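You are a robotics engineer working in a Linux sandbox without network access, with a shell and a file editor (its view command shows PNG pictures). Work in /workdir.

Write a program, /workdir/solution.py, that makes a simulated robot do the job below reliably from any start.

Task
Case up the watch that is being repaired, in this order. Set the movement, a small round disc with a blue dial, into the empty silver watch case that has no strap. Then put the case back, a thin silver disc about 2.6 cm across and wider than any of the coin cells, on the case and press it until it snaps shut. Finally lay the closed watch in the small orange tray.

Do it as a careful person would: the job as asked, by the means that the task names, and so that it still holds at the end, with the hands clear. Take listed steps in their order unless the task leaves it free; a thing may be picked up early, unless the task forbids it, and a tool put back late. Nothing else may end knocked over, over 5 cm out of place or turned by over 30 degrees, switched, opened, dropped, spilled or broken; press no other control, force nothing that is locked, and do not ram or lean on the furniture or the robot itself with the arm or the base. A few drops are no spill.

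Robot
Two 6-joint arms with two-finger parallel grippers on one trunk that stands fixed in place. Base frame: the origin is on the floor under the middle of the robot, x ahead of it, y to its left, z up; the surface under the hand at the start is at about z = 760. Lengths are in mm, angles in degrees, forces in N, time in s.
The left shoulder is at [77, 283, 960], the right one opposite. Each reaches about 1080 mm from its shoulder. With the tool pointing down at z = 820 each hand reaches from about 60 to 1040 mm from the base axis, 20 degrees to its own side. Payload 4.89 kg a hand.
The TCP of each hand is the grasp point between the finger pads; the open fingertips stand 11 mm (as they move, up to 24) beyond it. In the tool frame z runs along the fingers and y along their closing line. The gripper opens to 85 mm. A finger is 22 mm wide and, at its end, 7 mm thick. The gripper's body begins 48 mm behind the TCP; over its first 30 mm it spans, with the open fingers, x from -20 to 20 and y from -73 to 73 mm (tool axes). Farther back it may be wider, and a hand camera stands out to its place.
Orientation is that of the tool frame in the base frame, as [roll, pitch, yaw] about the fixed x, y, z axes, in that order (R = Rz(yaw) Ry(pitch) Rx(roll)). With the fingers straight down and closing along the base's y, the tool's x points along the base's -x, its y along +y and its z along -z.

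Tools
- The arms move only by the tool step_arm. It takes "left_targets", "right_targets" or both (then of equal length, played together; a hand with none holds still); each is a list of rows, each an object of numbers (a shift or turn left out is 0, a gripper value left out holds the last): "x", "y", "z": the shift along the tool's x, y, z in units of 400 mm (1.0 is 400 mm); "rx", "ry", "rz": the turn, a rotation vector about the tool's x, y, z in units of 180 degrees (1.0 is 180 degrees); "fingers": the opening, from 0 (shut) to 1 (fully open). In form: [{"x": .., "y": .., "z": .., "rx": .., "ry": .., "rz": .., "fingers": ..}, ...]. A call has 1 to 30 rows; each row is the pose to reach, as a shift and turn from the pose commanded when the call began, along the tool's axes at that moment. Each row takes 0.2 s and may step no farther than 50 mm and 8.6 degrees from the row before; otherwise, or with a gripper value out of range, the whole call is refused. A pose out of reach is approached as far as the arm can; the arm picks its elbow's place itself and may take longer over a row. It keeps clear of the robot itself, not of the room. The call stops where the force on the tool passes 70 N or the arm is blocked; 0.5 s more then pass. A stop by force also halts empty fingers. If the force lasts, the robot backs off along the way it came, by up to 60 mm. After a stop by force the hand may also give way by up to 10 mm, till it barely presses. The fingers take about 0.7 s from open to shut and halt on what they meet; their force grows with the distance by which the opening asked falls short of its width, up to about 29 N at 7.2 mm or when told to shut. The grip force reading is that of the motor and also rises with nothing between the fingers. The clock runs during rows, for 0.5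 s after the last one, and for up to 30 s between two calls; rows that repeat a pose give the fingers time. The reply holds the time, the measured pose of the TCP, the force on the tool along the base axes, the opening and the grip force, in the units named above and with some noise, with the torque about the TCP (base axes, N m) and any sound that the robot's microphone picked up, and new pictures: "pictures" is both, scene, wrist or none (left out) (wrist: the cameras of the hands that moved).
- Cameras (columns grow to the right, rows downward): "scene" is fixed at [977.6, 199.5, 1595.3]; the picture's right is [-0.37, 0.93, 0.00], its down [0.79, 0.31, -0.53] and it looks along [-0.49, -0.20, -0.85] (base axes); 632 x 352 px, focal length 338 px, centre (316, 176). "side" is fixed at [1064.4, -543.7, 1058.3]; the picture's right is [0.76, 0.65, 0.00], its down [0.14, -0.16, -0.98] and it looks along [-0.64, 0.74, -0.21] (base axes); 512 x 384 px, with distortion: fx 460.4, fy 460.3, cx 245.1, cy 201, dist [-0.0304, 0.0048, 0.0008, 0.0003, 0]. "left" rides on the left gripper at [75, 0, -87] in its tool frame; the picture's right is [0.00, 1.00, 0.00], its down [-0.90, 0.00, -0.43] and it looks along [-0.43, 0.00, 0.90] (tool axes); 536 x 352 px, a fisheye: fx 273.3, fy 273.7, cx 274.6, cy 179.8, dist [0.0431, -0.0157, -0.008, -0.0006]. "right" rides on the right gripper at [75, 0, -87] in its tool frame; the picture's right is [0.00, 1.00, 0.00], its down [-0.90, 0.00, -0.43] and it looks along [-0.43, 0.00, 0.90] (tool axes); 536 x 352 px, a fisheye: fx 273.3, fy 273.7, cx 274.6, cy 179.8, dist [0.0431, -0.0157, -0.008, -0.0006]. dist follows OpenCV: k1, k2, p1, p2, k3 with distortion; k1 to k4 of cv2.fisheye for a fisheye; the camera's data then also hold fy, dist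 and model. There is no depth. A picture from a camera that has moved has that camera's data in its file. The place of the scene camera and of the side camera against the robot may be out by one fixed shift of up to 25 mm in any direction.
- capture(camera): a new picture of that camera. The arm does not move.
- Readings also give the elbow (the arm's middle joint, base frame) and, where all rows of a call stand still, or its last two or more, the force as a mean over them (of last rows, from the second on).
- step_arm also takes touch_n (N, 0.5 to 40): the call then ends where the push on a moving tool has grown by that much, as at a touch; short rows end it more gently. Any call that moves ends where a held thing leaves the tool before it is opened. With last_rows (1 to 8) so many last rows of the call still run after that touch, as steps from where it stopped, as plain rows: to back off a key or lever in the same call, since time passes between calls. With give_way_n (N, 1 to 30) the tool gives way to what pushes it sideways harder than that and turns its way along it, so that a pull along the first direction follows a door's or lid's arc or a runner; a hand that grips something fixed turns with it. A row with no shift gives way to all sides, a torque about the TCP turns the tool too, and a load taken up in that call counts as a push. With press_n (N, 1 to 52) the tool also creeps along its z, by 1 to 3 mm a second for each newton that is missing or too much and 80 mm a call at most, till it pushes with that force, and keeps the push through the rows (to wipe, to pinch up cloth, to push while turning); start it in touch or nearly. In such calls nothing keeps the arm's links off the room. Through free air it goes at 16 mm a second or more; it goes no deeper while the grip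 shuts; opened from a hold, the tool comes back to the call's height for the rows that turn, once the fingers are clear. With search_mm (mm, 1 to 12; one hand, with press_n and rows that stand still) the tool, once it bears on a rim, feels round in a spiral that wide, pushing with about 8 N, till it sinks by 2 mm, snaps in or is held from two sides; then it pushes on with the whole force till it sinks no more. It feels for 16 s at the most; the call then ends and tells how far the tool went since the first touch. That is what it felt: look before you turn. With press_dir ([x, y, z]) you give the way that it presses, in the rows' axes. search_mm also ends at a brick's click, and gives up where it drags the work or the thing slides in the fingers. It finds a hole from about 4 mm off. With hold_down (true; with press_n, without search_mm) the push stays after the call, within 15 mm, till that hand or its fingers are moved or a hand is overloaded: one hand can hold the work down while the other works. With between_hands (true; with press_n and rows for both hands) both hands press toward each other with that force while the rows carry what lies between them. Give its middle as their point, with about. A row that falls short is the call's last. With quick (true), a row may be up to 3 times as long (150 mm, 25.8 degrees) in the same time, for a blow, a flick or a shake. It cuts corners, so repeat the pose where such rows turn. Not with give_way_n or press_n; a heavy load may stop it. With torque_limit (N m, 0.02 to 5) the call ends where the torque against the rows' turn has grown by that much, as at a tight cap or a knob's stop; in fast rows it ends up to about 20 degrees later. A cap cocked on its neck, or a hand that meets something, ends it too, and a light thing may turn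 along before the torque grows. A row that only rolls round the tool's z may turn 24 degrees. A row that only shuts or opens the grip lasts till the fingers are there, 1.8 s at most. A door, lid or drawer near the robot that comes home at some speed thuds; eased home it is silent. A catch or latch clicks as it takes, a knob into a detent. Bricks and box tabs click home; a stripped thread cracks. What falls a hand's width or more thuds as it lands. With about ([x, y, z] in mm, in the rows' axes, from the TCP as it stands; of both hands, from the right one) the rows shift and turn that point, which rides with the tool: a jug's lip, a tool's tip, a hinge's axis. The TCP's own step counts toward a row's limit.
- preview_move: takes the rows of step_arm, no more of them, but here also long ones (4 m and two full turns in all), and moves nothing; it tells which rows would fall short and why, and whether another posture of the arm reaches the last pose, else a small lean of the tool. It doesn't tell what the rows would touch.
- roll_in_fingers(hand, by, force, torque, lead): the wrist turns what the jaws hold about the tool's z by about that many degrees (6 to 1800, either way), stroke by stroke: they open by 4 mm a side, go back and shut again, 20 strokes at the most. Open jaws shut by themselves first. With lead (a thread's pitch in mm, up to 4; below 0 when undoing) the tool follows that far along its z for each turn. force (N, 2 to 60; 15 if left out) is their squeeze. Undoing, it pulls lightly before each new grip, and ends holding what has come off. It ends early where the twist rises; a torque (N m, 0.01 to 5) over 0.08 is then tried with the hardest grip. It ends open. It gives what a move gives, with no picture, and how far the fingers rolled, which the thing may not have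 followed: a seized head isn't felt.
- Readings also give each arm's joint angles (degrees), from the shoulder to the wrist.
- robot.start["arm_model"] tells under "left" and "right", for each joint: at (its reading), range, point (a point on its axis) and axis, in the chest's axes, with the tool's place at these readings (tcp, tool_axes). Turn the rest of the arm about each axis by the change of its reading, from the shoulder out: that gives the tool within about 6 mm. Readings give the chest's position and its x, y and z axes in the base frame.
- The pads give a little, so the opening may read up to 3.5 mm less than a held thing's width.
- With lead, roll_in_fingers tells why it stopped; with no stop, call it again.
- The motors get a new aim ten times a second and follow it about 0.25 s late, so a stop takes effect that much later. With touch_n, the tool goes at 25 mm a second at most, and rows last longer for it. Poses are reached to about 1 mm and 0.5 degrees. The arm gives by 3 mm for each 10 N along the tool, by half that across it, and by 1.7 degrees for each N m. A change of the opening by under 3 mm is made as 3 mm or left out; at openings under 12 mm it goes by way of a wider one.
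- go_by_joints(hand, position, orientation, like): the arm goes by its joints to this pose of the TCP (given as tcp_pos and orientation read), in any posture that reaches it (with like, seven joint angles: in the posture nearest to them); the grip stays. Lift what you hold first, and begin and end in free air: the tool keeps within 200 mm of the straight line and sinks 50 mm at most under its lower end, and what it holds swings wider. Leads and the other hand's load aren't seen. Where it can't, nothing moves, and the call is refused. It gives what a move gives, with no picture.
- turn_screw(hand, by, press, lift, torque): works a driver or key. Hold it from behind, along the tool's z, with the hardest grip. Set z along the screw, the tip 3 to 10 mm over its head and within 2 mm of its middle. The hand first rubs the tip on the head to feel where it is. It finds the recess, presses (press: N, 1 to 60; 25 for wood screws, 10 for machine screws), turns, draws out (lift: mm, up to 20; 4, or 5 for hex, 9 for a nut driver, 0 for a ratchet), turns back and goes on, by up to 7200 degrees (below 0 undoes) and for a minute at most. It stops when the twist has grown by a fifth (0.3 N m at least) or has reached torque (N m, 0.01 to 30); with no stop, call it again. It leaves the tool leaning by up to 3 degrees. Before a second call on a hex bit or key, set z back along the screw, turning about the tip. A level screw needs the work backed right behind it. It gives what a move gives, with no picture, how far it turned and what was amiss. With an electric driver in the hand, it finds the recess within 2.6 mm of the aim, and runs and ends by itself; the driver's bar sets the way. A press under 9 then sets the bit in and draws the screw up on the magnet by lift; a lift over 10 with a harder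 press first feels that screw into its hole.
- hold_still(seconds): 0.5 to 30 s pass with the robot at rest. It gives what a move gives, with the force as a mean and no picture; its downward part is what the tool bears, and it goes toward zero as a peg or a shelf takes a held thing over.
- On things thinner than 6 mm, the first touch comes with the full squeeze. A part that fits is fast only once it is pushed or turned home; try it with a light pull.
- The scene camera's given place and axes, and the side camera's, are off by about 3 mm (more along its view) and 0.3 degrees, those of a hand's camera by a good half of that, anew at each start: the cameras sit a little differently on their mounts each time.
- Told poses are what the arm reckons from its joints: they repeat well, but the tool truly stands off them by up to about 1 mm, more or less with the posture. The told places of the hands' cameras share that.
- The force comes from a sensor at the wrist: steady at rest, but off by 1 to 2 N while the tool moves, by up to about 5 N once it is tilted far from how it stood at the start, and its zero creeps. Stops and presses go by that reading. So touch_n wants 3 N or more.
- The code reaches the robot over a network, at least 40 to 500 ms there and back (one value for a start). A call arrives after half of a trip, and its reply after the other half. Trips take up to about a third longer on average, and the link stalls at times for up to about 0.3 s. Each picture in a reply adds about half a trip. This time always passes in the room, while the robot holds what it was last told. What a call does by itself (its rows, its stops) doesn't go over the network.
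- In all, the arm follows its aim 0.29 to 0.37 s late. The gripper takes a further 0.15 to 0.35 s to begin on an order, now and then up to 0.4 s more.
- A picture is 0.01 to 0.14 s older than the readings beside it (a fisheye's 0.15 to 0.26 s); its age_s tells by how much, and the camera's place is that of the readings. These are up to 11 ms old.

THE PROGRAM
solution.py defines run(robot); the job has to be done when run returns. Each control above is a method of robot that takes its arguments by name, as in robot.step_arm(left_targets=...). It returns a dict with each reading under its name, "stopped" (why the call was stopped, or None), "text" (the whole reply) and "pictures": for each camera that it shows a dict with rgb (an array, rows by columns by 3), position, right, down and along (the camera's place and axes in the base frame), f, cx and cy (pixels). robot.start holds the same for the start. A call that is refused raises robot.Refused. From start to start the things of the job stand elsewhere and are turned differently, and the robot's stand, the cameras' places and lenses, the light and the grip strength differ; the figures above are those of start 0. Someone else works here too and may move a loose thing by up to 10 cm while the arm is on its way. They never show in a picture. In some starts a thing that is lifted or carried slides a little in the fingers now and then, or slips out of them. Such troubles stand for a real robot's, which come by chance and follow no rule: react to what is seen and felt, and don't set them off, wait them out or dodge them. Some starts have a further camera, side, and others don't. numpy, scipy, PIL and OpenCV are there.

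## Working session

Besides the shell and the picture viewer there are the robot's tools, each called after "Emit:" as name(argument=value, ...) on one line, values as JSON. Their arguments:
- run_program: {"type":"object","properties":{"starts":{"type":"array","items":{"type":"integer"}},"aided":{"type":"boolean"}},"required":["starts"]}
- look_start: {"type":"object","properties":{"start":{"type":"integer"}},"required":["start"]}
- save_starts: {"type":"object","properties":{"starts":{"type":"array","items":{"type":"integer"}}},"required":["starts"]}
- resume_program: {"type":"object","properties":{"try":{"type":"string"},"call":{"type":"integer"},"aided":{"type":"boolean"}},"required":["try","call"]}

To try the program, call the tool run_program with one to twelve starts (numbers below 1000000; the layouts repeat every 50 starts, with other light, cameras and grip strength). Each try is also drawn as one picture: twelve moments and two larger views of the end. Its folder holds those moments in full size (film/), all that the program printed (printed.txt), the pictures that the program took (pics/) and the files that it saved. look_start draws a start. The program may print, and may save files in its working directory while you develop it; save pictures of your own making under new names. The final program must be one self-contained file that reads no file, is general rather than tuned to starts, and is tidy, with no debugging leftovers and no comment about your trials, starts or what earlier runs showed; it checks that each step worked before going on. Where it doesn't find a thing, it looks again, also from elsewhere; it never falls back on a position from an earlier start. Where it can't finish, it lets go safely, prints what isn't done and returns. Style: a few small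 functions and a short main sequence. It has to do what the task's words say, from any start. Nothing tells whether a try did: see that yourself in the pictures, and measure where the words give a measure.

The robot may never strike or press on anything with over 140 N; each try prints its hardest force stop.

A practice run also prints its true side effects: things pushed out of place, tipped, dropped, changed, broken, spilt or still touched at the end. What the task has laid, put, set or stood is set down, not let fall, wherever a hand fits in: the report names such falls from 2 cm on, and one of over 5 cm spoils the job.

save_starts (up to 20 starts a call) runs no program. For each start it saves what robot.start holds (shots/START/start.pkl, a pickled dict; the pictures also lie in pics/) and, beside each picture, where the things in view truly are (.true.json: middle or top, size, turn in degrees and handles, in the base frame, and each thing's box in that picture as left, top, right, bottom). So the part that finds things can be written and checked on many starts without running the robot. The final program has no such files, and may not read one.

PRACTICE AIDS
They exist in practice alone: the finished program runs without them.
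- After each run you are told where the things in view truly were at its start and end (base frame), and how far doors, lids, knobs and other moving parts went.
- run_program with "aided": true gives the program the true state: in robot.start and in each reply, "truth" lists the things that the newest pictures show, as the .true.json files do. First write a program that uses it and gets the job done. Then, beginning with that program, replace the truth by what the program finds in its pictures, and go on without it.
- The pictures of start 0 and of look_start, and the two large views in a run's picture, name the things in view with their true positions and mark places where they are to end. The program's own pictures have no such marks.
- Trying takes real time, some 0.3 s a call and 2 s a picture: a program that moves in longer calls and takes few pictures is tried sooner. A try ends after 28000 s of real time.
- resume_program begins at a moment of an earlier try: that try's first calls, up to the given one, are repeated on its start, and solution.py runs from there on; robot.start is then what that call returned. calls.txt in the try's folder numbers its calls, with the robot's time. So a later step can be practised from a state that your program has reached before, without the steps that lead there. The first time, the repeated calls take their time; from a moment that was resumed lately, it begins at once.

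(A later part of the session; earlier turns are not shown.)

```bash
cd /workdir && wc -l sol.py && sed -n 1,330p sol.py
```

```text
953 sol.py
"""Case up a watch: movement into the case, back pressed shut, closed watch into the orange tray."""
from collections import namedtuple
from functools import cached_property

import cv2
import numpy as np
from scipy import ndimage, optimize, spatial
from scipy.spatial.transform import Rotation

TABLE = 760.0
TRAVEL = 1060.0                     # at this height of the TCP the hand clears everything on the bench
NEAR, REACH = 272.0, 908.0          # the upright hand takes things between these distances from its arm's base
APART = 242.0                       # and no closer than this to the other arm's base
TIP = 24.3                          # the nearly shut fingertips stand this far beyond the TCP
FINGER_ROW = 200                    # the fingers show below this row of a hand camera's picture
WOOD = np.array([150, 120, 95])     # pictures are balanced so that the table has this colour
UP = np.array([0.0, 0.0, 1.0])
YAWS = np.arange(-95, 96, 5)
TRAY_SIDES = np.array([60, 70])
# Fingers, links, knuckles, body, and camera with plug as rounded boxes in the tool's axes:
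# middle along x, half sizes along x and y, rounding, height of the underside above the fingertips.
HAND_BOXES = np.array([[0, 12, 30, 0, 0], [0, 17, 54, 0, 40], [0, 20, 73, 0, 66], [0, 0, 0, 41, 126],
                       [22, 82, 19, 0, 110]])

# A thing as seen from above: its radius, the heights at which that may lie, the coolness of its middle, how well it
# must match from afar, the opening to take it with, its apparent radius between the fingers, the radius of its hollow
# and the width of table round it that counts in the match.
Part = namedtuple('Part', 'name radius heights coolness likeness opening held bore surround lugs',
                  defaults=(None, None, None, None, 0, 12, False))
MOVEMENT = Part('movement', 10.65, (763, 770, 777, 784, 791), (0.48, 2), 0.87, 26, 10.82, surround=6)
BACK = Part('case back', 13.15, (770.5, 761), (0.2, 0.6), 0.75, 34, 13.18)
EMPTY_CASE = Part('watch case', 13.5, (765.5,), (-0.2, 0.3), 0.5, bore=10, lugs=True)
FILLED_CASE = Part('watch case', 10.7, (766,), (0.48, 2), 0.75, lugs=True)
WATCH = Part('watch case', 13.75, (766, 776), (0.2, 0.65), 0.75, 36, lugs=True)
TRAY = Part('orange tray', None, (777,), likeness=1)

# Where a thing is; after a close look also the way its lugs or short sides point, the hand's yaw and the picture.
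Sight = namedtuple('Sight', 'centre axis yaw view', defaults=(None, None, None))


class Trouble(Exception):
    """A step went wrong and may be tried again."""


# Geometry and colour

def heading(yaw):
    return np.array([np.cos(np.radians(yaw)), np.sin(np.radians(yaw))])


def bearing(way):
    return np.degrees(np.arctan2(way[1], way[0]))


def gap(a, b):
    """The level distance between places."""
    return np.linalg.norm(np.asarray(a)[..., :2] - np.asarray(b)[..., :2], axis=-1)


def skew(yaw, axis):
    """The angle between two lines."""
    return abs((yaw - axis + 90) % 180 - 90)


def level(centre, z, along, across, yaw=0):
    """A level grid of points; its rows step along the heading and its columns across it."""
    a, b = np.meshgrid(along, across, indexing='ij')
    flat = np.asarray(centre[:2]) + a[..., None] * heading(yaw) + b[..., None] * heading(yaw + 90)
    return np.dstack([flat, np.full(a.shape, z)])


def square(centre, z, half, step):
    ticks = np.arange(-half, half + step / 2, step)
    return level(centre, z, ticks, ticks)


def rings(centre, z, radii):
    """Points on level circles; rows go round in steps of 4 degrees and columns outward."""
    x, y = heading(np.arange(90) * 4)[..., None] * radii
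    return np.dstack([centre[0] + x, centre[1] + y, np.full_like(x, z)])


def blur(image, sigma):
    return cv2.GaussianBlur(np.asarray(image, np.float32), (0, 0), sigma)


def shrunk(mask, size):
    return cv2.erode(mask.astype(np.uint8), np.ones((size, size)))


def coolness(colours):
    """About 0 for the table, 0.3 for steel, more for blue and below 0 for orange."""
    def tint(rgb):
        return np.log((0.75 * rgb[..., 0] + 0.25 * rgb[..., 1] + 8) / (rgb[..., 2] + 8))
    return (tint(WOOD) - tint(colours)).astype(np.float32)


def strangeness(colours):
    """How unlike bare wood each colour is."""
    brightness = np.log((colours.mean(-1) + 5) / WOOD.mean())
    return np.maximum(np.abs(coolness(colours)) - 0.08, 0) + np.maximum(np.abs(brightness) - 0.35, 0)


# Pictures

class View:
    """A hand camera's picture; fix is the turn (degrees) and shift (mm) that correct its told place."""

    def __init__(self, picture, fix):
        self.picture = picture
        told = np.column_stack([picture['right'], picture['down'], picture['along']])
        self.axes = told @ Rotation.from_rotvec(fix[:3], degrees=True).as_matrix()
        self.eye = np.asarray(picture['position']) + told @ fix[3:]

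    def raw(self, points, rows=FINGER_ROW):
        """The picture's colours at the points, and which of them show above the given row."""
        p = self.picture
        x, y, z = np.moveaxis((points - self.eye) @ self.axes, -1, 0)
        r = np.hypot(x, y) + 1e-9
        angle = np.minimum(np.arctan2(r, z), 1.3)
        bent = angle * (1 + sum(k * angle ** (2 * i + 2) for i, k in enumerate(p['dist'])))
        u, v = np.float32(p['cx'] + p['f'] * bent * x / r), np.float32(p['cy'] + p['fy'] * bent * y / r)
        colours = cv2.remap(p['rgb'].astype(np.float32), u, v, cv2.INTER_CUBIC, borderMode=cv2.BORDER_REPLICATE)
        return np.clip(colours, 0, 255), (bent < 1) & (u > 1) & (u < p['rgb'].shape[1] - 2) & (v > 1) & (v < rows)

    @cached_property
    def balance(self):
        """The gains that turn the commonest colour on the table into WOOD."""
        colours, seen = self.raw(square(self.eye + 60 * self.axes[:, 2], TABLE, 180, 3))
        colours, cool = colours[seen], coolness(colours[seen])
        common = np.ones(len(cool), bool)
        for _ in range(8):
            common = np.abs(cool - np.quantile(cool[common], 0.5, method='lower')) < 0.12
        return WOOD / np.maximum(np.median(colours[common], 0), 1)

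    def colours(self, points, rows=FINGER_ROW):
        colours, seen = self.raw(points, rows)
        return colours * self.balance, seen

    def on_table(self, rays):
        """Where rays, given in the camera's axes, meet the table."""
        rays = rays @ self.axes.T
        return self.eye[:2] + rays[:, :2] * (TABLE - self.eye[2]) / rays[:, 2:]


def grain(colours):
    """Fine texture as a grey picture, free of light and shade."""
    grey = np.log(colours.mean(-1) + 10)
    fine = blur(grey, 0.8) - blur(grey, 5)
    return np.clip(128 + 45 * fine / np.sqrt(blur(fine ** 2, 12) + 1e-4), 0, 255).astype(np.uint8)


def grain_matches(first, second, step=0.6):
    """Rays of two views that meet the same specks of the table."""
    plane = square(first.eye + [30, 0, 0], TABLE, 110, step)
    (a, in_a), (b, in_b) = first.raw(plane), second.raw(plane)
    specks = cv2.goodFeaturesToTrack(grain(a), 300, 0.01, 8, mask=shrunk(in_a & in_b, 25), blockSize=15)
    if specks is None:
        return np.zeros((2, 0, 3))
    moved, found, error = cv2.calcOpticalFlowPyrLK(grain(a), grain(b), specks, None, winSize=(25, 25), maxLevel=2)
    good = (found[:, 0] == 1) & (error[:, 0] < 25)
    return [(plane[0, 0] + step * np.c_[cells[good, 0, ::-1], np.zeros(good.sum())] - view.eye) @ view.axes
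            for cells, view in ((specks, first), (moved, second))]


def fit_camera(pictures):
    """The small correction under which the table's grain lies in the same place in all pictures."""
    def gaps(fix):
        apart = [View(pictures[0], fix).on_table(a) - View(picture, fix).on_table(b)
                 for picture, (a, b) in zip(pictures[1:], matches)]
        return np.r_[np.vstack(apart).ravel(), np.tile(fix / [4, 4, 4, 30, 30, 50], 30)]

    fix = np.zeros(6)
    for _ in range(2):
        matches = [grain_matches(View(pictures[0], fix), View(picture, fix)) for picture in pictures[1:]]
        fix = optimize.least_squares(gaps, fix, loss='cauchy', f_scale=0.2).x
    return fix


class Relief:
    """The surfaces that two views from the same height show, by stereo."""

    def __init__(self, first, second, step=1.5, depths=80):
        way = (second.eye - first.eye)[:2]
        plane = level(first.eye + [60, 0, 0], TABLE - 15, np.arange(-400 - depths * step, 400, step),
                      np.arange(-400, 400, step), bearing(way)).swapaxes(0, 1)
        (a, in_a), (b, in_b) = first.raw(plane), second.raw(plane)
        b = np.clip(b * a[in_a & in_b].mean(0) / b[in_a & in_b].mean(0), 0, 255)
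        matcher = cv2.StereoSGBM_create(0, depths, 5, P1=600, P2=2400, disp12MaxDiff=1, uniquenessRatio=15,
                                        speckleWindowSize=60, speckleRange=1)
        shift = np.maximum(matcher.compute(a.astype(np.uint8, order='C'), b.astype(np.uint8, order='C')) / 16, 0)
        partner = np.maximum(np.arange(shift.shape[1]) - np.rint(shift).astype(int), 0)
        good = (shift > 0) & (shrunk(in_a, 7) & np.take_along_axis(shrunk(in_b, 7), partner, 1) > 0)
        textured = np.abs(np.gradient(blur(a.mean(-1), 0.8), axis=1)) > 2.5
        points = plane + (shift / (shift + np.linalg.norm(way) / step))[..., None] * (first.eye - plane)
        self.raised = np.unique(np.rint(points[good & textured & (points[..., 2] > TABLE + 12)] / 3), axis=0) * 3
        self.heights = np.where(good, ndimage.maximum_filter(points[..., 2] * good, 5), np.inf)
        self.eye, self.corner = first.eye, plane[0, 0].copy()
        self.to_cells = (plane[[1, 0], [0, 1]] - self.corner) / step ** 2

    def confirms(self, points):
        return np.isfinite(spatial.KDTree(self.raised).query(points, distance_upper_bound=5)[0])

    def sees_through(self, points):
        behind = self.eye + (points - self.eye) * (self.corner[2] - self.eye[2]) / (points[:, 2:] - self.eye[2])
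        cells = self.to_cells @ (behind - self.corner).T
        return ndimage.map_coordinates(self.heights, cells, order=0, cval=np.inf) < points[:, 2] - 20


def find_obstacles(sweeps):
    """The highest point of each column on which the pairs of views agree. Tall things may reach out of view."""
    reliefs = [Relief(*pair) for views in sweeps for pair in zip(views, views[1:])]
    points = np.vstack([relief.raised for relief in reliefs])
    points = points[sum(relief.confirms(points) for relief in reliefs) >= 2]
    points = points[sum(relief.sees_through(points) for relief in reliefs) < 2]
    points = points[np.argsort(-points[:, 2])]
    points[points[:, 2] > TABLE + 145, 2] = TRAVEL - 60
    return points[np.unique(np.rint(points[:, :2] / 6), axis=0, return_index=True)[1]]


def mosaic(views, z):
    """Points of the bench, a millimetre apart, and their colours blended from the views most nearly above."""
    plane = level([0, 0], z, np.arange(220, 1000), np.arange(-520, 520))
    weights = np.full(plane.shape[:2] + (1,), 1e-5)
    total = weights * WOOD
    for view in views:
        near = np.abs(plane[:, 0, 0] - view.eye[0] - 90) < 190
        if near.any():
            colours, seen = view.colours(plane[near])
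            weight = (seen * np.exp(-(gap(plane[near], view.eye + [30, 0, 0]) / 130) ** 2))[..., None]
            total[near] += weight * colours
            weights[near] += weight
    return plane, total / weights


def low_things(views):
    """Points over whatever is not bare wood, at a height that stereo would miss."""
    plane, colours = mosaic(views, TABLE + 3)
    return plane[::6, ::6][blur(strangeness(colours), 2)[::6, ::6] > 0.08] + 7 * UP


def discs(plane, colours, part, likeness):
    """The places in a mosaic that look like the part, the best first."""
    def mean(image, kernel):
        return cv2.filter2D(image, -1, np.float32(kernel / window.sum()))

    size = int(part.radius) + part.surround
    radius = np.hypot(*np.mgrid[-size:size + 1, -size:size + 1])
    window = radius <= size
    shape = blur((radius >= part.bore) & (radius < part.radius), 1.5)
    shape = (shape - shape[window].mean()) * window / shape[window].std()
    cool = coolness(colours)
    score = mean(cool, shape) / np.sqrt(mean(cool ** 2, window) - mean(cool, window) ** 2 + 0.03 ** 2)
    middle = blur(cool, 4)
    score[(middle < part.coolness[0]) | (middle > part.coolness[1])] = 0
    peaks = (score > likeness) & (score == ndimage.maximum_filter(score, 41))
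    return list(plane[peaks][np.argsort(-score[peaks]), :2])


def candidates(views, part, likeness):
    plane, colours = mosaic(views, part.heights[0])
    if part is TRAY:
        return [centre for centre, _ in tray_shapes(plane, colours)][:1]
    return discs(plane, colours, part, likeness)


def fit_circle(view, guess, z, radius, reach, arcs=None):
    """Centre and radius of the outline of a grey or blue disc, and the share of that outline that was seen.

    With arcs, the yaw of the hand that holds the disc, only the edge between the fingers is used.
    """
    step = 0.1
    radii = radius + np.arange(-reach - 2, reach + 2, step)
    angles = np.arange(90) * 4
    used = np.ones(90, bool) if arcs is None else skew(angles, arcs) < 48
    basis = np.c_[heading(angles).T, np.ones(90)][used]
    centre = np.array(guess[:2], float)
    for span, stride in ((reach, 0.3), (0.6, 0.15)):
        colours, seen = view.colours(rings(centre, z, radii), FINGER_ROW + (0 if arcs is None else 100))
        warmth = colours @ [0.75, 0.25, -0.95]
        edge = ndimage.gaussian_filter(warmth, (1, 3), order=(0, 1), mode=('wrap', 'nearest')) * seen / step
        edge = edge[used] / max(np.median(warmth[used, -10:]), 20)
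        shifts = np.arange(-span, span + 0.01, stride)
        trials = np.stack(np.meshgrid(shifts, shifts, [-0.15, 0, 0.15]), -1).reshape(-1, 3)
        index = np.clip(np.rint((radius + trials @ basis.T - radii[0]) / step).astype(int), 0, len(radii) - 1)
        best = trials[np.minimum(edge, 0.5)[np.arange(len(basis)), index].mean(1).argmax()]
        near = np.maximum(edge, 0) ** 2 * (np.abs(radii - radius - (basis @ best)[:, None]) < 1.2)
        found = near @ radii / (near.sum(1) + 1e-9) - radius
        weight = np.minimum(np.sqrt(near.max(1)) / 0.4, 1)
        fit = optimize.least_squares(lambda q: weight * (basis @ q - found), best, loss='cauchy', f_scale=0.15).x
        centre = centre + fit[:2]
    return centre, radius + fit[2], np.mean((np.abs(basis @ fit - found) < 0.35) & (weight > 0.3))


def recognise(view, part, guess, reach):
    """The middle of the part's top, if a disc of its size and colour lies near the guess; its size tells its height."""
    found = []
    for z in part.heights:
        centre, radius, share = fit_circle(view, guess, z, part.radius, reach)
        middle = np.median(coolness(view.colours(square(centre, z, 5, 0.5))[0]))
        coloured = part in (EMPTY_CASE, WATCH) or part.coolness[0] < middle < part.coolness[1]
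        if share > 0.45 and abs(radius - part.radius) < 0.6 and coloured:
            found.append((abs(radius - part.radius) + 0.03 * abs(z - part.heights[0]) - share, *centre, z))
    return np.array(min(found)[1:]) if found else None


def rim_middle(view, guess):
    """The middle of a case's rim. Reflections can mislead, so it has to lie close to the guess."""
    centre, _, _ = fit_circle(view, guess, EMPTY_CASE.heights[0], EMPTY_CASE.radius, 1)
    return np.r_[centre, guess[2]] if gap(centre, guess) < 1 else guess


def lug_axis(view, centre):
    """The direction in which a case's two pairs of lugs point."""
    def contrast(yaw):
        colours, _ = view.colours(level(centre, TABLE + 4, np.r_[-17.5:-14:0.5, 14.5:18:0.5],
                                        [-10.5, -7.5, -6.5, -3.5, 3.5, 6.5, 7.5, 10.5], yaw))
        return coolness(colours).mean(0) @ [-1, 1, 1, -1, -1, 1, 1, -1]
    return max(range(-90, 90, 2), key=contrast)


def tray_shapes(plane, colours):
    """Middles of the orange patches shaped like the tray, with the direction of their short sides, the best first."""
    cool = blur(coolness(colours), 1.5)
    found = []
    for limit in (-0.2, -0.35, -0.55):
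        for cells in cv2.findContours(np.uint8(cool < limit), cv2.RETR_EXTERNAL, cv2.CHAIN_APPROX_NONE)[0]:
            outline = np.float32(plane[cells[:, 0, 1], cells[:, 0, 0], :2])
            centre, sides, yaw = cv2.minAreaRect(outline)
            misfit = np.abs(np.sort(sides) - TRAY_SIDES).max()
```

```bash
cd /workdir && sed -n 330,660p sol.py
```

```text
            misfit = np.abs(np.sort(sides) - TRAY_SIDES).max()
            if misfit < 9 and cv2.contourArea(outline) > 0.84 * np.prod(sides):
                found.append((misfit, centre, yaw + 90 * (sides[0] > sides[1])))
    return [(np.array(centre), yaw) for _, centre, yaw in sorted(found)]


def tray_outlines(guess, *views):
    """The tray shapes round the guess; what the first view does not show is taken from the next."""
    plane = square(guess, TRAY.heights[0], 90, 1)
    colours = WOOD
    for view in views[::-1]:
        shown, seen = view.colours(plane)
        colours = np.where(seen[..., None], shown, colours)
    return tray_shapes(plane, colours)


def clutter(view, centre, part, yaw):
    """How much lies where the open fingers would come down beside the part, be it as fine as a watch hand."""
    plane = square(centre, TABLE, 40, 0.5)
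    colours, seen = view.colours(plane)
    pale = blur(coolness(colours) * colours.mean(-1) / WOOD.mean(), 1) > 0.1
    litter = (pale | (shrunk(strangeness(colours) > 0.2, 7) > 0)) & seen & (gap(plane, centre) > part.radius + 3)
    along, across = np.abs((plane[litter] - centre)[:, :2] @ heading([yaw, yaw + 90])).T
    clearance = np.hypot(np.maximum(along - 11, 0), np.maximum(across - part.opening / 2 - 7, 0))
    return np.sqrt(np.exp(-clearance / 1.5).sum())


def held_offset(view, hand):
    """Where the held disc sits beside the TCP. If it has slid up or down in the fingers, its size tells how far."""
    z = hand.place[2] - hand.hang
    centre, radius, _ = fit_circle(view, hand.place, z, hand.load.radius, 7, arcs=hand.yaw)
    if abs(radius / hand.load.held - 1) > 0.021:
        centre = view.eye[:2] + (centre - view.eye[:2]) * hand.load.held / radius
    return centre - hand.place[:2]


def watch_in_tray(tray):
    """The middle of the steel that shows in the tray, if there is about as much of it as a watch has."""
    plane = level(tray.centre, TABLE + 11, np.arange(-24, 25), np.arange(-29, 30), tray.axis)
    steel = plane[coolness(tray.view.colours(plane)[0]) > 0]
    return steel[:, :2].mean(0) if len(steel) > 350 else None


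# The robot

class Hand:
    """One arm with its camera. The tool points down; at yaw 0 it closes along y."""

    def __init__(self, robot, side, bench):
        self.robot, self.side, self.bench, self.reply = robot, side, bench, robot.start
        self.sign = 1 if side == 'left' else -1
        self.base = np.array([60.0, 420.0 * self.sign])
        self.fix = np.zeros(6)
        self.load = None
        self.hang = 0

    def read(self, name):
        return self.reply[f'{self.side}_{name}']

    @property
    def place(self):
        return np.array(self.read('tcp_pos'), float)

    @property
    def yaw(self):
        return self.read('orientation')[2] % 360 - 180

    @property
    def to_tool(self):
        return Rotation.from_euler('xyz', self.read('orientation'), degrees=True).inv()

    def shortfall(self, places):
        """How far the places lie outside the region in which the upright hand can work; below 0 inside it."""
        own, other = gap(places, self.base), gap(places, self.base * [1, -1])
        return np.max([own - REACH, NEAR - own, APART - other], axis=0)

    def within_reach(self, place):
        """The nearest point at that height that the upright hand can get to."""
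        limit = np.hypot(np.sqrt(812 ** 2 - (place[2] - 718) ** 2) + 100, 127)
        distance = gap(place, self.base)
        return np.r_[self.base + (place[:2] - self.base) * np.clip(distance, NEAR, limit) / distance, place[2]]

    def ceiling(self, places):
        """The greatest heights that the upright hand can get to over the places."""
        stretch = np.sqrt(np.maximum(gap(places, self.base) ** 2 - 127 ** 2, 0)) - 100
        under_other_arm = TABLE + 55 + 1.4 * (gap(places, self.base * [1, -1]) - APART)
        return np.minimum(718 + np.sqrt(np.maximum(813 ** 2 - stretch ** 2, 0)), under_other_arm)

    def listen(self, reply):
        """Keeps track of whether the back was last heard to snap shut or to pop open."""
        for line in reply['text'].splitlines():
            for sound in ('snap', 'pop'):
                if line.startswith('heard') and sound in line:
                    self.bench.last_sound = sound
        return reply

    def call(self, rows, **options):
        self.reply = self.listen(self.robot.step_arm(**{f'{self.side}_targets': rows}, **options))
        stopped = self.reply['stopped']
        if self.load and ('left the tool' in str(stopped) or self.read('width') < 2 * self.load.radius - 3.3):
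            lost, self.load = self.load, None
            self.bench.sights[lost.name] = Sight(self.place)
            self.grip(lost.opening)
            raise Trouble(f'the {lost.name} slipped out of the fingers')
        return stopped

    def step(self, path, **options):
        """One call; each row of the path is a shift in the base frame and a turn, from where the hand is."""
        path = np.array(path, float)
        rows = np.c_[self.to_tool.apply(path[:, :3]) / 400, -path[:, 3] / 180]
        stopped = self.call([dict(zip(('x', 'y', 'z', 'rz'), row)) for row in rows], **options)
        if stopped and not options:
            raise Trouble(f'the {self.side} hand was stopped: {stopped}')
        return stopped

    def lean(self, angle):
        """Leans the fingers outward by the angle; 0 sets them upright."""
        turn = self.to_tool * Rotation.from_euler('xyz', [180, angle, 180 + self.yaw], degrees=True)
        self.call([dict(zip(('rx', 'ry', 'rz'), row)) for row in np.linspace(0, turn.as_rotvec() / np.pi, 6)[1:]])

    def grip(self, opening):
        self.call([dict(fingers=opening / 85)])
        return self.read('width')

    def follow(self, poses, pace, rest=0, **options):
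        """Goes through poses (x, y, z, yaw) by so many mm a row; returns why it was stopped, if it was."""
        poses = np.vstack([np.r_[self.place, self.yaw], poses])
        legs = np.diff(poses, axis=0)
        rows = np.r_[0, np.cumsum(np.maximum(np.linalg.norm(legs[:, :3], axis=1) / pace, np.abs(legs[:, 3]) / 7.5))]
        count = max(np.ceil(rows[-1]), 1)
        path = np.column_stack([np.interp(np.arange(1, count + rest + 1) * rows[-1] / count, rows, values)
                                for values in poses.T])
        for first in range(0, len(path), 30):
            stopped = self.step(path[first:first + 30] - np.r_[self.place, self.yaw], **options)
            if stopped:
                return stopped

    def go(self, place, pace, rest=0, **options):
        return self.follow([np.r_[place, self.yaw]], pace, rest, **options)

    def rise(self, z, pace=45):
        z = min(z, self.ceiling(self.place))
        for _ in range(3):
            if self.place[2] < z - 2:
                self.go([*self.place[:2], z], pace)

    def fly(self, place, yaw):
        """Goes over the things on the bench toward the place. A load is kept as low as they allow."""
        lowest = self.bench.safe_height([*place[:2], yaw])
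        goal = self.within_reach([*place[:2], lowest if self.load else max(place[2], lowest)])
        poses = self.bench.route(self, np.r_[goal[:2], yaw])
        safe = np.array([self.bench.safe_height(pose) for pose in poses])
        if self.load:
            heights = ndimage.grey_dilation(safe, structure=[-24, -12, 0, 0, 0, -12, -24], mode='nearest')
        else:
            heights = np.full_like(safe, max(*safe, goal[2], self.place[2], TABLE + 190 * (len(poses) > 12)))
        heights = np.minimum(heights, self.ceiling(poses))
        if np.all(heights > safe - 1):
            pace = 20 if self.load else 45
            self.rise(heights[0], pace)
            self.follow(np.insert(poses, 2, heights, axis=1), pace)
            goal[2] = max(goal[2], safe[-1])
            if self.place[2] > goal[2] + 3 and self.go(goal, 45, touch_n=6):
                raise Trouble(f'something is in the way of the {self.side} hand')

    def hover(self, spot, yaw):
        self.fly([*spot[:2], TABLE + 45], yaw)
        if gap(self.place, spot) > 4:
            raise Trouble(f'the {self.side} hand cannot get there')

    def touch(self, spot, start, lowest):
        """Feels straight down between two heights of the fingertips; returns their height at the touch."""
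        if self.go([*spot[:2], start + TIP], 5, touch_n=4):
            aside = np.r_[heading(self.yaw + 90), 0] * (self.read('width') / 2 + 5)
            self.bench.obstacles = np.vstack([self.bench.obstacles, self.place - TIP * UP + [aside, -aside]])
            raise Trouble('something is in the way of the fingers')
        self.go([*spot[:2], start + TIP], 5, rest=1)
        if not self.go([*spot[:2], lowest + TIP], 0.5, touch_n=3):
            raise Trouble('the fingers found nothing under them')
        return self.place[2] + 0.3 * max(self.read('force')[2], 0) - TIP

    def settle(self, place):
        """Comes down on the place again and again until the joints' stickiness leaves little error."""
        self.go(place + 3 * UP, 10)
        self.go(place, 1, rest=2)
        for attempt in range(15):
            error = place - self.place
            if np.linalg.norm(error * [1, 1, 0.6]) < 0.25 + 0.02 * attempt:
                break
            self.step([[*(0.6 * error + lift * UP), 0] for lift in (3, 3, 2, 1, 0, 0, 0)])

    def release(self):
        self.load = None
        self.grip(self.read('width') + 4.5)
        self.go(self.place + 12 * UP, 3)

    def picture(self):
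        self.step(np.zeros((3, 4)))
        return View(self.listen(self.robot.capture(camera=self.side))['pictures'][self.side], self.fix)

    def look(self, place, yaw, past=0):
        """A picture from the place, or from so far past it that the camera is more nearly above it."""
        self.fly([*(place[:2] + past * heading(yaw)), place[2]], yaw)
        return self.picture()

    def sweep(self, xs, y, z):
        """Pictures along a zigzag."""
        return [self.look([x, y + 35 * self.sign * (i % 2), z], 0) for i, x in enumerate(xs)]

    def calibrate(self):
        """Corrects the camera's told place from pictures of bare table."""
        spot = np.r_[self.bench.clear_spot() + [45, 0], TABLE]
        poses = (([0, 0, 70], 0), ([0, 0, 70], -60), ([0, 0, 70], 60), ([-50, 0, 70], 0), ([0, 50, 70], 0),
                 ([-30, 30, 45], 0), ([-20, 0, 140], 0))
        self.fix = fit_camera([self.look(spot + shift, yaw).picture for shift, yaw in poses])


class Bench:
    """What is known of the table: where the parts were last seen, and what stands in the hands' way."""

    def __init__(self, robot):
        self.hands = [Hand(robot, side, self) for side in ('right', 'left')]
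        self.hand = self.hands[1]
        self.obstacles = np.zeros((0, 3))
        self.sights = {}
        self.views = []
        self.surveys = 0
        self.last_sound = None

    def switch_to(self, hand):
        if hand is not self.hand:
            aside = [730, 440 * self.hand.sign, TRAVEL + 40]
            self.hand.fly(aside, 0)
            if gap(self.hand.place, aside) > 50:
                raise Trouble(f'the {self.hand.side} hand could not make room')
            self.hand = hand

    def use(self, hand):
        """Makes the hand the working one, calibrated and with the other one out of its way."""
        self.switch_to(hand)
        if not hand.fix.any():
            hand.calibrate()
        return hand

    def survey(self):
        """Both hands picture their halves of the bench, each time along other lines."""
        for hand in self.hands:
            hand.rise(TRAVEL)
            hand.grip(MOVEMENT.opening)
        sweeps = []
        for hand in sorted(self.hands, key=lambda hand: hand is self.hand):
            self.switch_to(hand)
            sweeps.append(hand.sweep(range(860, 250, -50), hand.sign * (160, 90, 260)[self.surveys % 3], TRAVEL))
        self.surveys += 1
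        self.views = sum(sweeps, [])
        self.obstacles = np.vstack([self.obstacles, find_obstacles(sweeps), low_things(self.views)])

    def surveyed(self, part):
        """The places where the last survey shows the part; each further survey accepts a poorer match."""
        return candidates(self.views, part, part.likeness * 0.88 ** (self.surveys - 1))

    def where(self, part):
        """Where the part was last seen, else where the survey shows it."""
        while part.name not in self.sights:
            found = self.surveyed(part)
            if found:
                self.sights[part.name] = Sight(found[0])
            elif self.surveys < 3:
                self.survey()
            else:
                raise Trouble(f'the {part.name} is nowhere to be seen')
        return self.sights[part.name].centre[:2]

    def guesses(self, part):
        """Where the part should be, then what looks like it nearby, then anywhere on the bench."""
        last = self.where(part)
        yield last
        views = self.hand.sweep(np.unique(np.maximum(last[0] + np.arange(-90, 200, 65), 260)), last[1], TABLE + 150)
        yield from [place for place in candidates(views, part, 0.4) if gap(place, last) < 140][:2]
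        if not self.hand.load and self.surveys < 6:
            self.survey()
            yield from self.surveyed(part)[:3]

    def hand_for(self, *places):
        """The working hand, unless it falls short of these places and the other one does better."""
        def strain(hand):
            return max(hand.shortfall(places).max(), 0), hand is not self.hand
        return self.use(self.hand if self.hand.load else min(self.hands, key=strain))

    def clear_spot(self):
        """The middle of the barest stretch of table close to the working hand's side of the robot."""
        plane, colours = mosaic(self.views, TABLE)
        handy = (np.abs(plane[..., :2] - [400, 80 * self.hand.sign]) < [80, 200]).all(-1)
        taken = sum(np.exp(-(gap(plane, sight.centre) / 60) ** 2) for sight in self.sights.values())
        return plane[handy][(blur(strangeness(colours), 50) + taken)[handy].argmin(), :2]

    def mark_tray(self, tray):
        """Puts the tray's true outline in the place of its rough stereo points."""
        keep = (gap(self.obstacles, tray.centre) > 50) | (self.obstacles[:, 2] > TABLE + 35)
        top = level(tray.centre, TABLE + 18, *np.linspace(-TRAY_SIDES / 2, TRAY_SIDES / 2, 12).T, tray.axis)
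        self.obstacles = np.vstack([self.obstacles[keep], top.reshape(-1, 3)])

    def meeting_heights(self, pose, margin, lean=0):
        """For each box of a hand at x, y and yaw, the fingertips' height at which it would meet something."""
        near = self.obstacles[np.abs(self.obstacles[:, :2] - pose[:2]).max(1) < 200]
        away = near[:, :2] - pose[:2]
        middle, half_x, half_y, rounding, underside = HAND_BOXES.T[..., None]
        cos, sin = heading(lean)
        x = np.abs(away @ heading(pose[2]) + cos * middle + sin * underside) - half_x
        y = np.abs(away @ heading(pose[2] + 90)) - half_y
        under = np.hypot(np.maximum(x, 0), np.maximum(y, 0)) < rounding + margin
        underside = cos * underside - sin * (middle + half_x + rounding - HAND_BOXES[0, 1])
        return np.max(under * (near[:, 2] - underside), axis=1, initial=TABLE)

    def safe_height(self, pose):
        """The lowest height of the TCP at which a hand may fly at x, y and yaw. Low, clear things may go unseen."""
        return max(self.meeting_heights(pose, 11).max(), TABLE + 19) + 8 + TIP

    def route(self, hand, goal):
        """Poses (x, y, yaw) that lead to the goal; a loaded hand keeps low and over bare table."""
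        start = np.r_[hand.place[:2], hand.yaw]
        line = np.linspace(start, goal, int(max(gap(start, goal), abs(goal[2] - start[2])) / 15) + 2)
        if not hand.load or gap(start, goal) < 60:
            return line
        lanes = np.arange(-264, 265, 12)
        poses = line[:, None] + lanes[:, None] * np.r_[heading(bearing(goal - start) + 90), 0]
        heights = np.apply_along_axis(self.safe_height, 2, poses)
        barred = (heights > hand.ceiling(poses)) | (hand.shortfall(poses) > 0) | (poses[..., 0] < 250)
        littered = np.exp(-(spatial.KDTree(self.obstacles[:, :2]).query(poses[..., :2])[0] / 12) ** 2)
        costs = 1 + ((heights - heights.min()) / 15) ** 2 + 6 * littered + 1000 * barred
        swerve = np.abs(lanes[:, None] - lanes)
```

```bash
cd /workdir && sed -n 660,960p sol.py; cat spy.py; cat show.sh
```

```text
        swerve = np.abs(lanes[:, None] - lanes)
        lengths = np.where(swerve <= 24, np.hypot(15, swerve), np.inf)
        totals = [np.where(lanes == 0, 0, np.inf)]
        for cost in costs[1:-1]:
            totals.append((totals[-1] + lengths * cost[:, None]).min(1))
        chosen = [len(lanes) // 2]
        for total, cost in zip(totals[::-1], costs[::-1]):
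            chosen.append((total + lengths[chosen[-1]] * cost[chosen[-1]]).argmin())
        return poses[np.arange(len(line)), chosen[::-1]]

    def best_yaw(self, place, drawback=lambda yaw: 0):
        """The yaw that leaves the hand most room at the place and when looking at it."""
        def cost(yaw):
            tight, wide = (np.sum(self.meeting_heights([*place[:2], yaw], margin) - TABLE) for margin in (5, 20))
            past = place[:2] + 40 * heading(yaw)
            looking = max(self.safe_height([*past, yaw]) - TABLE - 60, 0) + max(self.hand.shortfall(past), 0)
            return tight + 0.3 * (wide + looking) + drawback(yaw) + 0.02 * abs(yaw - self.hand.yaw)
        return min(YAWS, key=cost)


# Finding and moving the parts

def inspect_disc(hand, part, guess):
    """Two close looks; the second one from the yaw at which the hand is to work there."""
    def drawback(yaw):
        on_lugs = part.lugs * (skew(yaw, axis) / 4) ** 2
        return on_lugs + 5 * clutter(view, centre, part, yaw) if part.opening else min(on_lugs, 15)

    known = hand.bench.sights[part.name].yaw
    view = hand.look([*guess, TABLE + 70], hand.bench.best_yaw(guess) if known is None else known, past=30)
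    centre = recognise(view, part, guess, 8)
    if centre is None:
        return None
    axis = lug_axis(view, centre)
    yaw = hand.bench.best_yaw(centre, drawback)
    view = hand.look(centre + 44 * UP, yaw, past=40)
    centre = recognise(view, part, centre, 4)
    return None if centre is None else Sight(rim_middle(view, centre) if part.lugs else centre, axis, yaw, view)


def inspect_tray(hand, part, guess):
    view = hand.look([*guess, TABLE + 85], hand.bench.best_yaw(guess), past=45)
    for centre, axis in tray_outlines(guess, view):
        hand.bench.mark_tray(Sight(centre, axis))
        return Sight(centre, axis, hand.bench.best_yaw(centre, lambda yaw: (skew(yaw, axis) / 4) ** 2), view)


def draw_near(bench, part, guess):
    """Hooks a disc that lies too far for the upright hands with leaning fingers and slides it within reach."""
    for hand in sorted(bench.hands, key=lambda hand: gap(guess, hand.base)):
        yaw, lean = bearing(guess - hand.base), max(gap(guess, hand.base) - REACH + 18, 0) / 4
        near, hook = hand.base + (REACH - 12) * heading(yaw), (part.radius + 15 - 0.45 * lean) * heading(yaw)
        spots = np.linspace(near, guess, 8) + hook
        if lean < 28 and all(bench.meeting_heights([*spot, yaw], 5, lean)[1:].max() <= TABLE for spot in spots):
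            break
    else:
        return None
    bench.use(hand).grip(13)
    hand.hover(near, yaw)
    hand.rise(TABLE + 65)
    hand.lean(lean)
    hand.go([*(guess + hook), TABLE + 65], 10)
    centre = recognise(hand.picture(), part, guess, 8)
    if centre is not None:
        hand.touch(centre[:2] + hook, TABLE + 10, TABLE - 5)
        hand.follow([[*spot + hook, hand.place[2] + 1, hand.yaw] for spot in (centre[:2], near)], 4)
        bench.sights[part.name] = Sight(near)
    hand.follow([[*spot, TABLE + 65, hand.yaw] for spot in (hand.place[:2], near)], 10)
    hand.lean(0)
    return None if centre is None else near


def find(bench, part):
    """Looks closely at each likely place in turn."""
    for guess in bench.guesses(part):
        hand = bench.hand_for(guess)
        if gap(guess, hand.base) > REACH and part is not TRAY and not hand.load:
            guess = draw_near(bench, part, guess)
        sight = None if guess is None else (inspect_tray if part is TRAY else inspect_disc)(bench.hand, part, guess)
        if sight:
            bench.sights[part.name] = sight
            return sight
    raise Trouble(f'the {part.name} was not found')


def pick(hand, part, sight):
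    """Takes a disc by its edge. The fingers feel for the ground first; only the thin movement is taken right on it."""
    centre = sight.centre
    hand.grip(part.opening)
    hand.hover(centre, sight.yaw)
    ground = hand.touch(centre, centre[2] + 3, TABLE - 5)
    if part is BACK:
        hand.go([*centre[:2], min(ground, TABLE) + max(centre[2] - TABLE - 5.5, 0) + TIP], 3, rest=2)
    elif part is WATCH:
        hand.go(hand.place + 1.5 * UP, 1, rest=1)
    if ground > centre[2] + 2 or abs(hand.grip(2 * part.radius - 5) - 2 * part.radius + 0.5) > 2:
        hand.grip(part.opening)
        raise Trouble(f'the fingers missed the {part.name}')
    hand.load, hand.hang = part, hand.place[2] - max(centre[2], ground + 3)
    hand.go(hand.place + 10 * UP, 3)


def set_down(hand, spot, yaw):
    """Lowers the load till it bears on what is below, and lets go."""
    name = hand.load.name
    hand.hover(spot, yaw)
    hand.touch(spot, TABLE + 10, TABLE - 5)
    hand.go(hand.place + 0.3 * UP, 1)
    hand.bench.sights[name] = Sight(spot)
    hand.release()


def pass_on_if_needed(hand, goal):
    """A load that this hand cannot bring to the goal is left on bare table for the other one."""
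    if hand.shortfall(goal) > 0:
        set_down(hand, hand.bench.clear_spot(), hand.yaw)
        raise Trouble('the other hand has to take over')


def put_on_case(hand, case):
    """Centres the held disc on the case, with the fingertips just over the rim, and lets go."""
    aim = case.centre[:2] - held_offset(case.view, hand)
    hand.hover(aim, case.yaw)
    rim = hand.touch(aim, TABLE + 12, TABLE + 3)
    hand.settle(np.r_[aim, rim + TIP + 0.6])
    hand.bench.sights[hand.load.name] = Sight(case.centre)
    hand.release()


def gather(hand, case, part):
    """Centres a disc that lies askew on the case by closing the fingers round it across, along and across the lugs."""
    across, along = ((0, 2, 26), (90, 5, 28)) if part is BACK else ((0, 7, 21.5), (90, 7, 21.5))
    for turn, tips, opening in (across, along, across):
        hand.grip(46)
        hand.hover(case.centre, (case.axis + turn + 90) % 180 - 90)
        if not hand.go([*case.centre[:2], TABLE + tips + TIP - 0.3], 2, rest=2, touch_n=4):
            for width in np.linspace(39, opening, 4):
                hand.grip(width)
            hand.grip(46)
        hand.rise(TABLE + 45, 3)


def lies_right(hand, case, part):
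    """Whether the disc lies in the middle of the case."""
    view = hand.look([*case.centre[:2], TABLE + 50], case.yaw, past=45)
    outline = recognise(view, WATCH, case.centre, 3)
    if part is MOVEMENT:
        dial = recognise(view, FILLED_CASE, case.centre, 3)
        return dial is not None and any(rim is not None and gap(dial, rim) < 1.4 for rim in (case.centre, outline))
    cool = blur(coolness(view.colours(rings(case.centre, TABLE + 7, np.arange(3, 9, 0.5)))[0]), 1.5)
    return outline is not None and gap(outline, case.centre) < 3 and np.median(cool) > 0.15 and np.ptp(cool) < 0.4


def set_on_case(bench, part, case_part):
    """The case is looked at before the disc is fetched, so that the loaded hand need not search."""
    bench.hand_for(bench.where(part), bench.where(case_part))
    if bench.sights[case_part.name].view is None:
        find(bench, case_part)
    if not bench.hand.load:
        sight = find(bench, part)
        if gap(sight.centre, bench.where(case_part)) > 12:
            pick(bench.hand, part, sight)
    if bench.hand.load:
        pass_on_if_needed(bench.hand, bench.where(case_part))
        put_on_case(bench.hand, find(bench, case_part))
    case = bench.sights[case_part.name]
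    if not lies_right(bench.hand, case, part):
        gather(bench.hand, case, part)
        if not lies_right(bench.hand, case, part):
            raise Trouble(f'the {part.name} does not lie right on the case')


def put_in_tray(hand, tray):
    """Sets the watch down in the tray's middle, after a look whether the tray is still there."""
    pass_on_if_needed(hand, tray.centre)
    view = hand.look([*tray.centre, TABLE], tray.yaw)
    if not any(gap(centre, tray.centre) < 5 for centre, _ in tray_outlines(tray.centre, view, tray.view)):
        set_down(hand, hand.bench.clear_spot(), hand.yaw)
        raise Trouble('the tray is no longer where it was')
    set_down(hand, tray.centre, tray.yaw)


def slide_to_middle(hand, spot, tray):
    """Draws a watch that may lean on the tray's wall to the middle, under lightly pressing fingertips."""
    hand.grip(0)
    hand.hover(spot, tray.yaw)
    hand.touch(spot, TABLE + 25, TABLE + 5)
    hand.go([*tray.centre, hand.place[2]], 1, press_n=3)
    hand.bench.sights[WATCH.name] = Sight(tray.centre)


def press(hand):
    """Raises the push in steps till one step past a new snap, and to about 63 N at the most."""
    before = hand.bench.last_sound
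    for force in (20, 30, 38, 45, 52, 52):
        snapped = hand.bench.last_sound == 'snap' != before
        hand.step(np.zeros((6, 4)), press_n=force)
        if snapped:
            return
    for _ in range(6):
        if hand.bench.last_sound != 'snap' and hand.read('force')[2] < 60:
            hand.step([[0, 0, -1, 0]] * 4, touch_n=20)


# The job

def set_movement(bench):
    set_on_case(bench, MOVEMENT, EMPTY_CASE)


def set_back(bench):
    set_on_case(bench, BACK, FILLED_CASE)


def press_shut(bench):
    """A back that is shut has snapped and lies about a millimetre lower than before."""
    watch = find(bench, WATCH)
    hand = bench.hand
    hand.grip(0)
    hand.hover(watch.centre, watch.yaw)
    loose = hand.touch(watch.centre, TABLE + 16, TABLE + 5)
    for _ in range(3):
        press(hand)
        hand.rise(TABLE + 45, 5)
        hand.lean(0)
        sunk = loose - hand.touch(watch.centre, TABLE + 16, TABLE + 5)
        if bench.last_sound is None or bench.last_sound == 'snap' and sunk > 0.9:
            break
    hand.rise(TABLE + 50, 5)
    if bench.last_sound is None and sunk < 0.7:
        gather(hand, watch, BACK)
        raise Trouble('the back did not snap shut')
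    check_shut(bench)


def check_shut(bench):
    if bench.last_sound == 'pop':
        if bench.hand.load:
            set_down(bench.hand, bench.hand.place, bench.hand.yaw)
        raise Trouble('the back popped open')


def lay_in_tray(bench):
    if not bench.hand.load:
        if bench.last_sound == 'pop':
            press_shut(bench)
        bench.hand_for(bench.where(WATCH), bench.where(TRAY))
        if watch_in_tray(find(bench, TRAY)) is None:
            watch = find(bench, WATCH)
            pick(bench.hand, WATCH, watch)
            check_shut(bench)
    if bench.hand.load:
        put_in_tray(bench.hand, bench.sights[TRAY.name])
    tray = find(bench, TRAY)
    spot = watch_in_tray(tray)
    if spot is None:
        raise Trouble('the watch does not lie in the tray')
    if gap(spot, tray.centre) > 8:
        slide_to_middle(bench.hand, spot, tray)
        raise Trouble("the watch lay against the tray's wall")
    check_shut(bench)


def stand_clear(bench):
    """Sets down what is still held, on bare table, and lifts the hand away."""
    hand = bench.hand
    if hand.load:
        set_down(hand, bench.clear_spot(), hand.yaw)
    hand.rise(TRAVEL)


def persist(bench, step, attempts=7):
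    """Tries a step until its own checks pass; tells whether they did."""
    for attempt in range(attempts):
        try:
            if attempt:
                bench.hand.rise(TABLE + 50, 5)
                bench.hand.lean(0)
            step(bench)
            return True
        except Trouble as trouble:
            print(f'Trouble: {trouble}.')
    return False


def run(robot):
    bench = Bench(robot)
    steps = [(Bench.survey, 'surveying the bench'), (set_movement, 'setting the movement into the case'),
             (set_back, 'putting the back on'), (press_shut, 'pressing it shut'),
             (lay_in_tray, 'laying the watch in the tray')]
    while steps and persist(bench, steps[0][0]):
        steps.pop(0)
    persist(bench, stand_clear)
    print('Not done: ' + ', '.join(name for _, name in steps) + '.' if steps else 'The closed watch lies in the tray.')


# ---- development wrapper
import pickle, time
np.set_printoptions(precision=2, suppress=True, linewidth=200)
NAMES={'movement':'watch movement','case back':'case back','watch case':'watch case','orange tray':'orange parts tray'}
class Spy:
    def __init__(s,robot): s.r=robot;s.start=robot.start;s.Refused=robot.Refused;s.T={t['name']:t for t in robot.start.get('truth',[])};s.n=0;s.keep=[]
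    def __getattr__(s,k):
        def f(**kw):
            r=getattr(s.r,k)(**kw);s.n+=1
            for t in r.get('truth',[]): s.T[t['name']]=t
            if k=='capture': s.keep.append((s.n,r['pictures'][kw['camera']],{n:s.T[n] for n in set(NAMES.values()) if n in s.T}))
            elif k!='preview_move':
                heard=[l for l in r['text'].split('\n') if l.startswith('heard')]
                if heard or (r['stopped'] and 'as was asked' not in r['stopped']): log('!!',str(r['stopped'])[:90],heard,r['left_tcp_pos'],r['right_tcp_pos'])
            return r
        return f
LOG=[]
def log(*a): LOG.append(' '.join(str(x) for x in (SPY.n,)+a))
def tr(n):
    t=SPY.T.get(n)
    return '' if not t else f"[{n[-6:]} {t.get('centre',t.get('top'))} y{t['yaw']} t{t.get('tilt')}]"
def wrap_fn(owner,name,fmt):
    old=owner[name] if isinstance(owner,dict) else getattr(owner,name)
    def new(*a,**k):
        r=old(*a,**k);m=fmt(r,*a,**k)
        if m: log(name,m)
        return r
    owner.__setitem__(name,new) if isinstance(owner,dict) else setattr(owner,name,new)
G=globals()
wrap_fn(G,'fit_circle',lambda r,v,g,z,rad,reach,arcs=None:f"  z{z:.1f} R{rad} -> {r[0]} r{r[1]:.2f} sh{r[2]:.2f}"+(f" in hand {r[0]-g[:2]}" if arcs is not None else ''))
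wrap_fn(G,'recognise',lambda r,v,p,g,reach:f"{p.name} {r} {tr(NAMES[p.name])}")
wrap_fn(G,'inspect_tray',lambda r,h,p,g:f"{r and r[:3]} {tr(NAMES[p.name])}")
wrap_fn(G,'inspect_disc',lambda r,h,p,g:f"{h.side} {p.name} guess {g} axis,yaw {r and r[1:3]} hand {h.place} {h.read('orientation')}")
wrap_fn(G,'candidates',lambda r,v,p,l:f"{p.name} {len(v)} {np.array(r[:3]).round().tolist()}")
wrap_fn(G,'fit_camera',lambda r,p:f"{r}")
wrap_fn(G,'draw_near',lambda r,b,p,g:f"{g} -> {r} {b.hand.side} {b.hand.place} {b.hand.read('orientation')}")
wrap_fn(G,'put_on_case',lambda r,h,c:f"{h.read('orientation')}")
wrap_fn(G,'gather',lambda r,h,c,p:f"{p.name}")
wrap_fn(G,'lies_right',lambda r,h,c,p:f"{r} "+' '.join(tr(n) for n in('watch case','watch movement','case back')))
wrap_fn(G,'watch_in_tray',lambda r,t:f"{None if r is None else r-t.centre} {tr('watch case')}")
wrap_fn(G,'pick',lambda r,h,p,s:f"{p.name} w{h.read('width')} hang {h.hang:.1f}")
wrap_fn(Hand,'touch',lambda r,h,s,a,b:f"{r:.2f} at {h.place} off {h.place[:2]-s[:2]}")
wrap_fn(Hand,'settle',lambda r,h,p:f"{h.place-p}")
wrap_fn(Hand,'follow',lambda r,h,p,*a,**k:h.load and len(p)>5 and f"{len(p)} poses from {np.round(p[0])} to {np.round(p[-1])} top {np.max(np.array(p)[:,2])-TIP-TABLE:.0f}")
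wrap_fn(Hand,'step',lambda r,h,p,**o:('press_n' in o or o.get('touch_n')==20) and f"press {o} {h.read('force')} {h.place}")
_print=print
def print(*a): log('PRINT',*a);_print(SPY.n,*a)
_run=run
def run(robot):
    global SPY
    SPY=Spy(robot);t=time.process_time()
    try: _run(SPY)
    finally:
        log('cpu',round(time.process_time()-t),*[tr(n) for n in set(NAMES.values())])
        open('log.txt','w').write('\n'.join(LOG)+'\n');pickle.dump(SPY.keep,open('keep.pkl','wb'))
#!/bin/bash
# show.sh 044 -> short account of each try
for d in runs/$1_*; do echo "== $d $(grep -E 'cpu' $d/log.txt | grep -oE '\[(e back|vement)[^]]*\][^]]*\]' | tr '\n' ' ')"; grep -E '!!|PRINT|gather|draw_near|lies_right False|touch 76[789]\.' $d/log.txt | sed -E 's/; the commanded.*now the//; s/stopped in row [0-9]+//; s/ at \[.*//' | cut -c1-150 | tr '\n' '|'; echo; done
```

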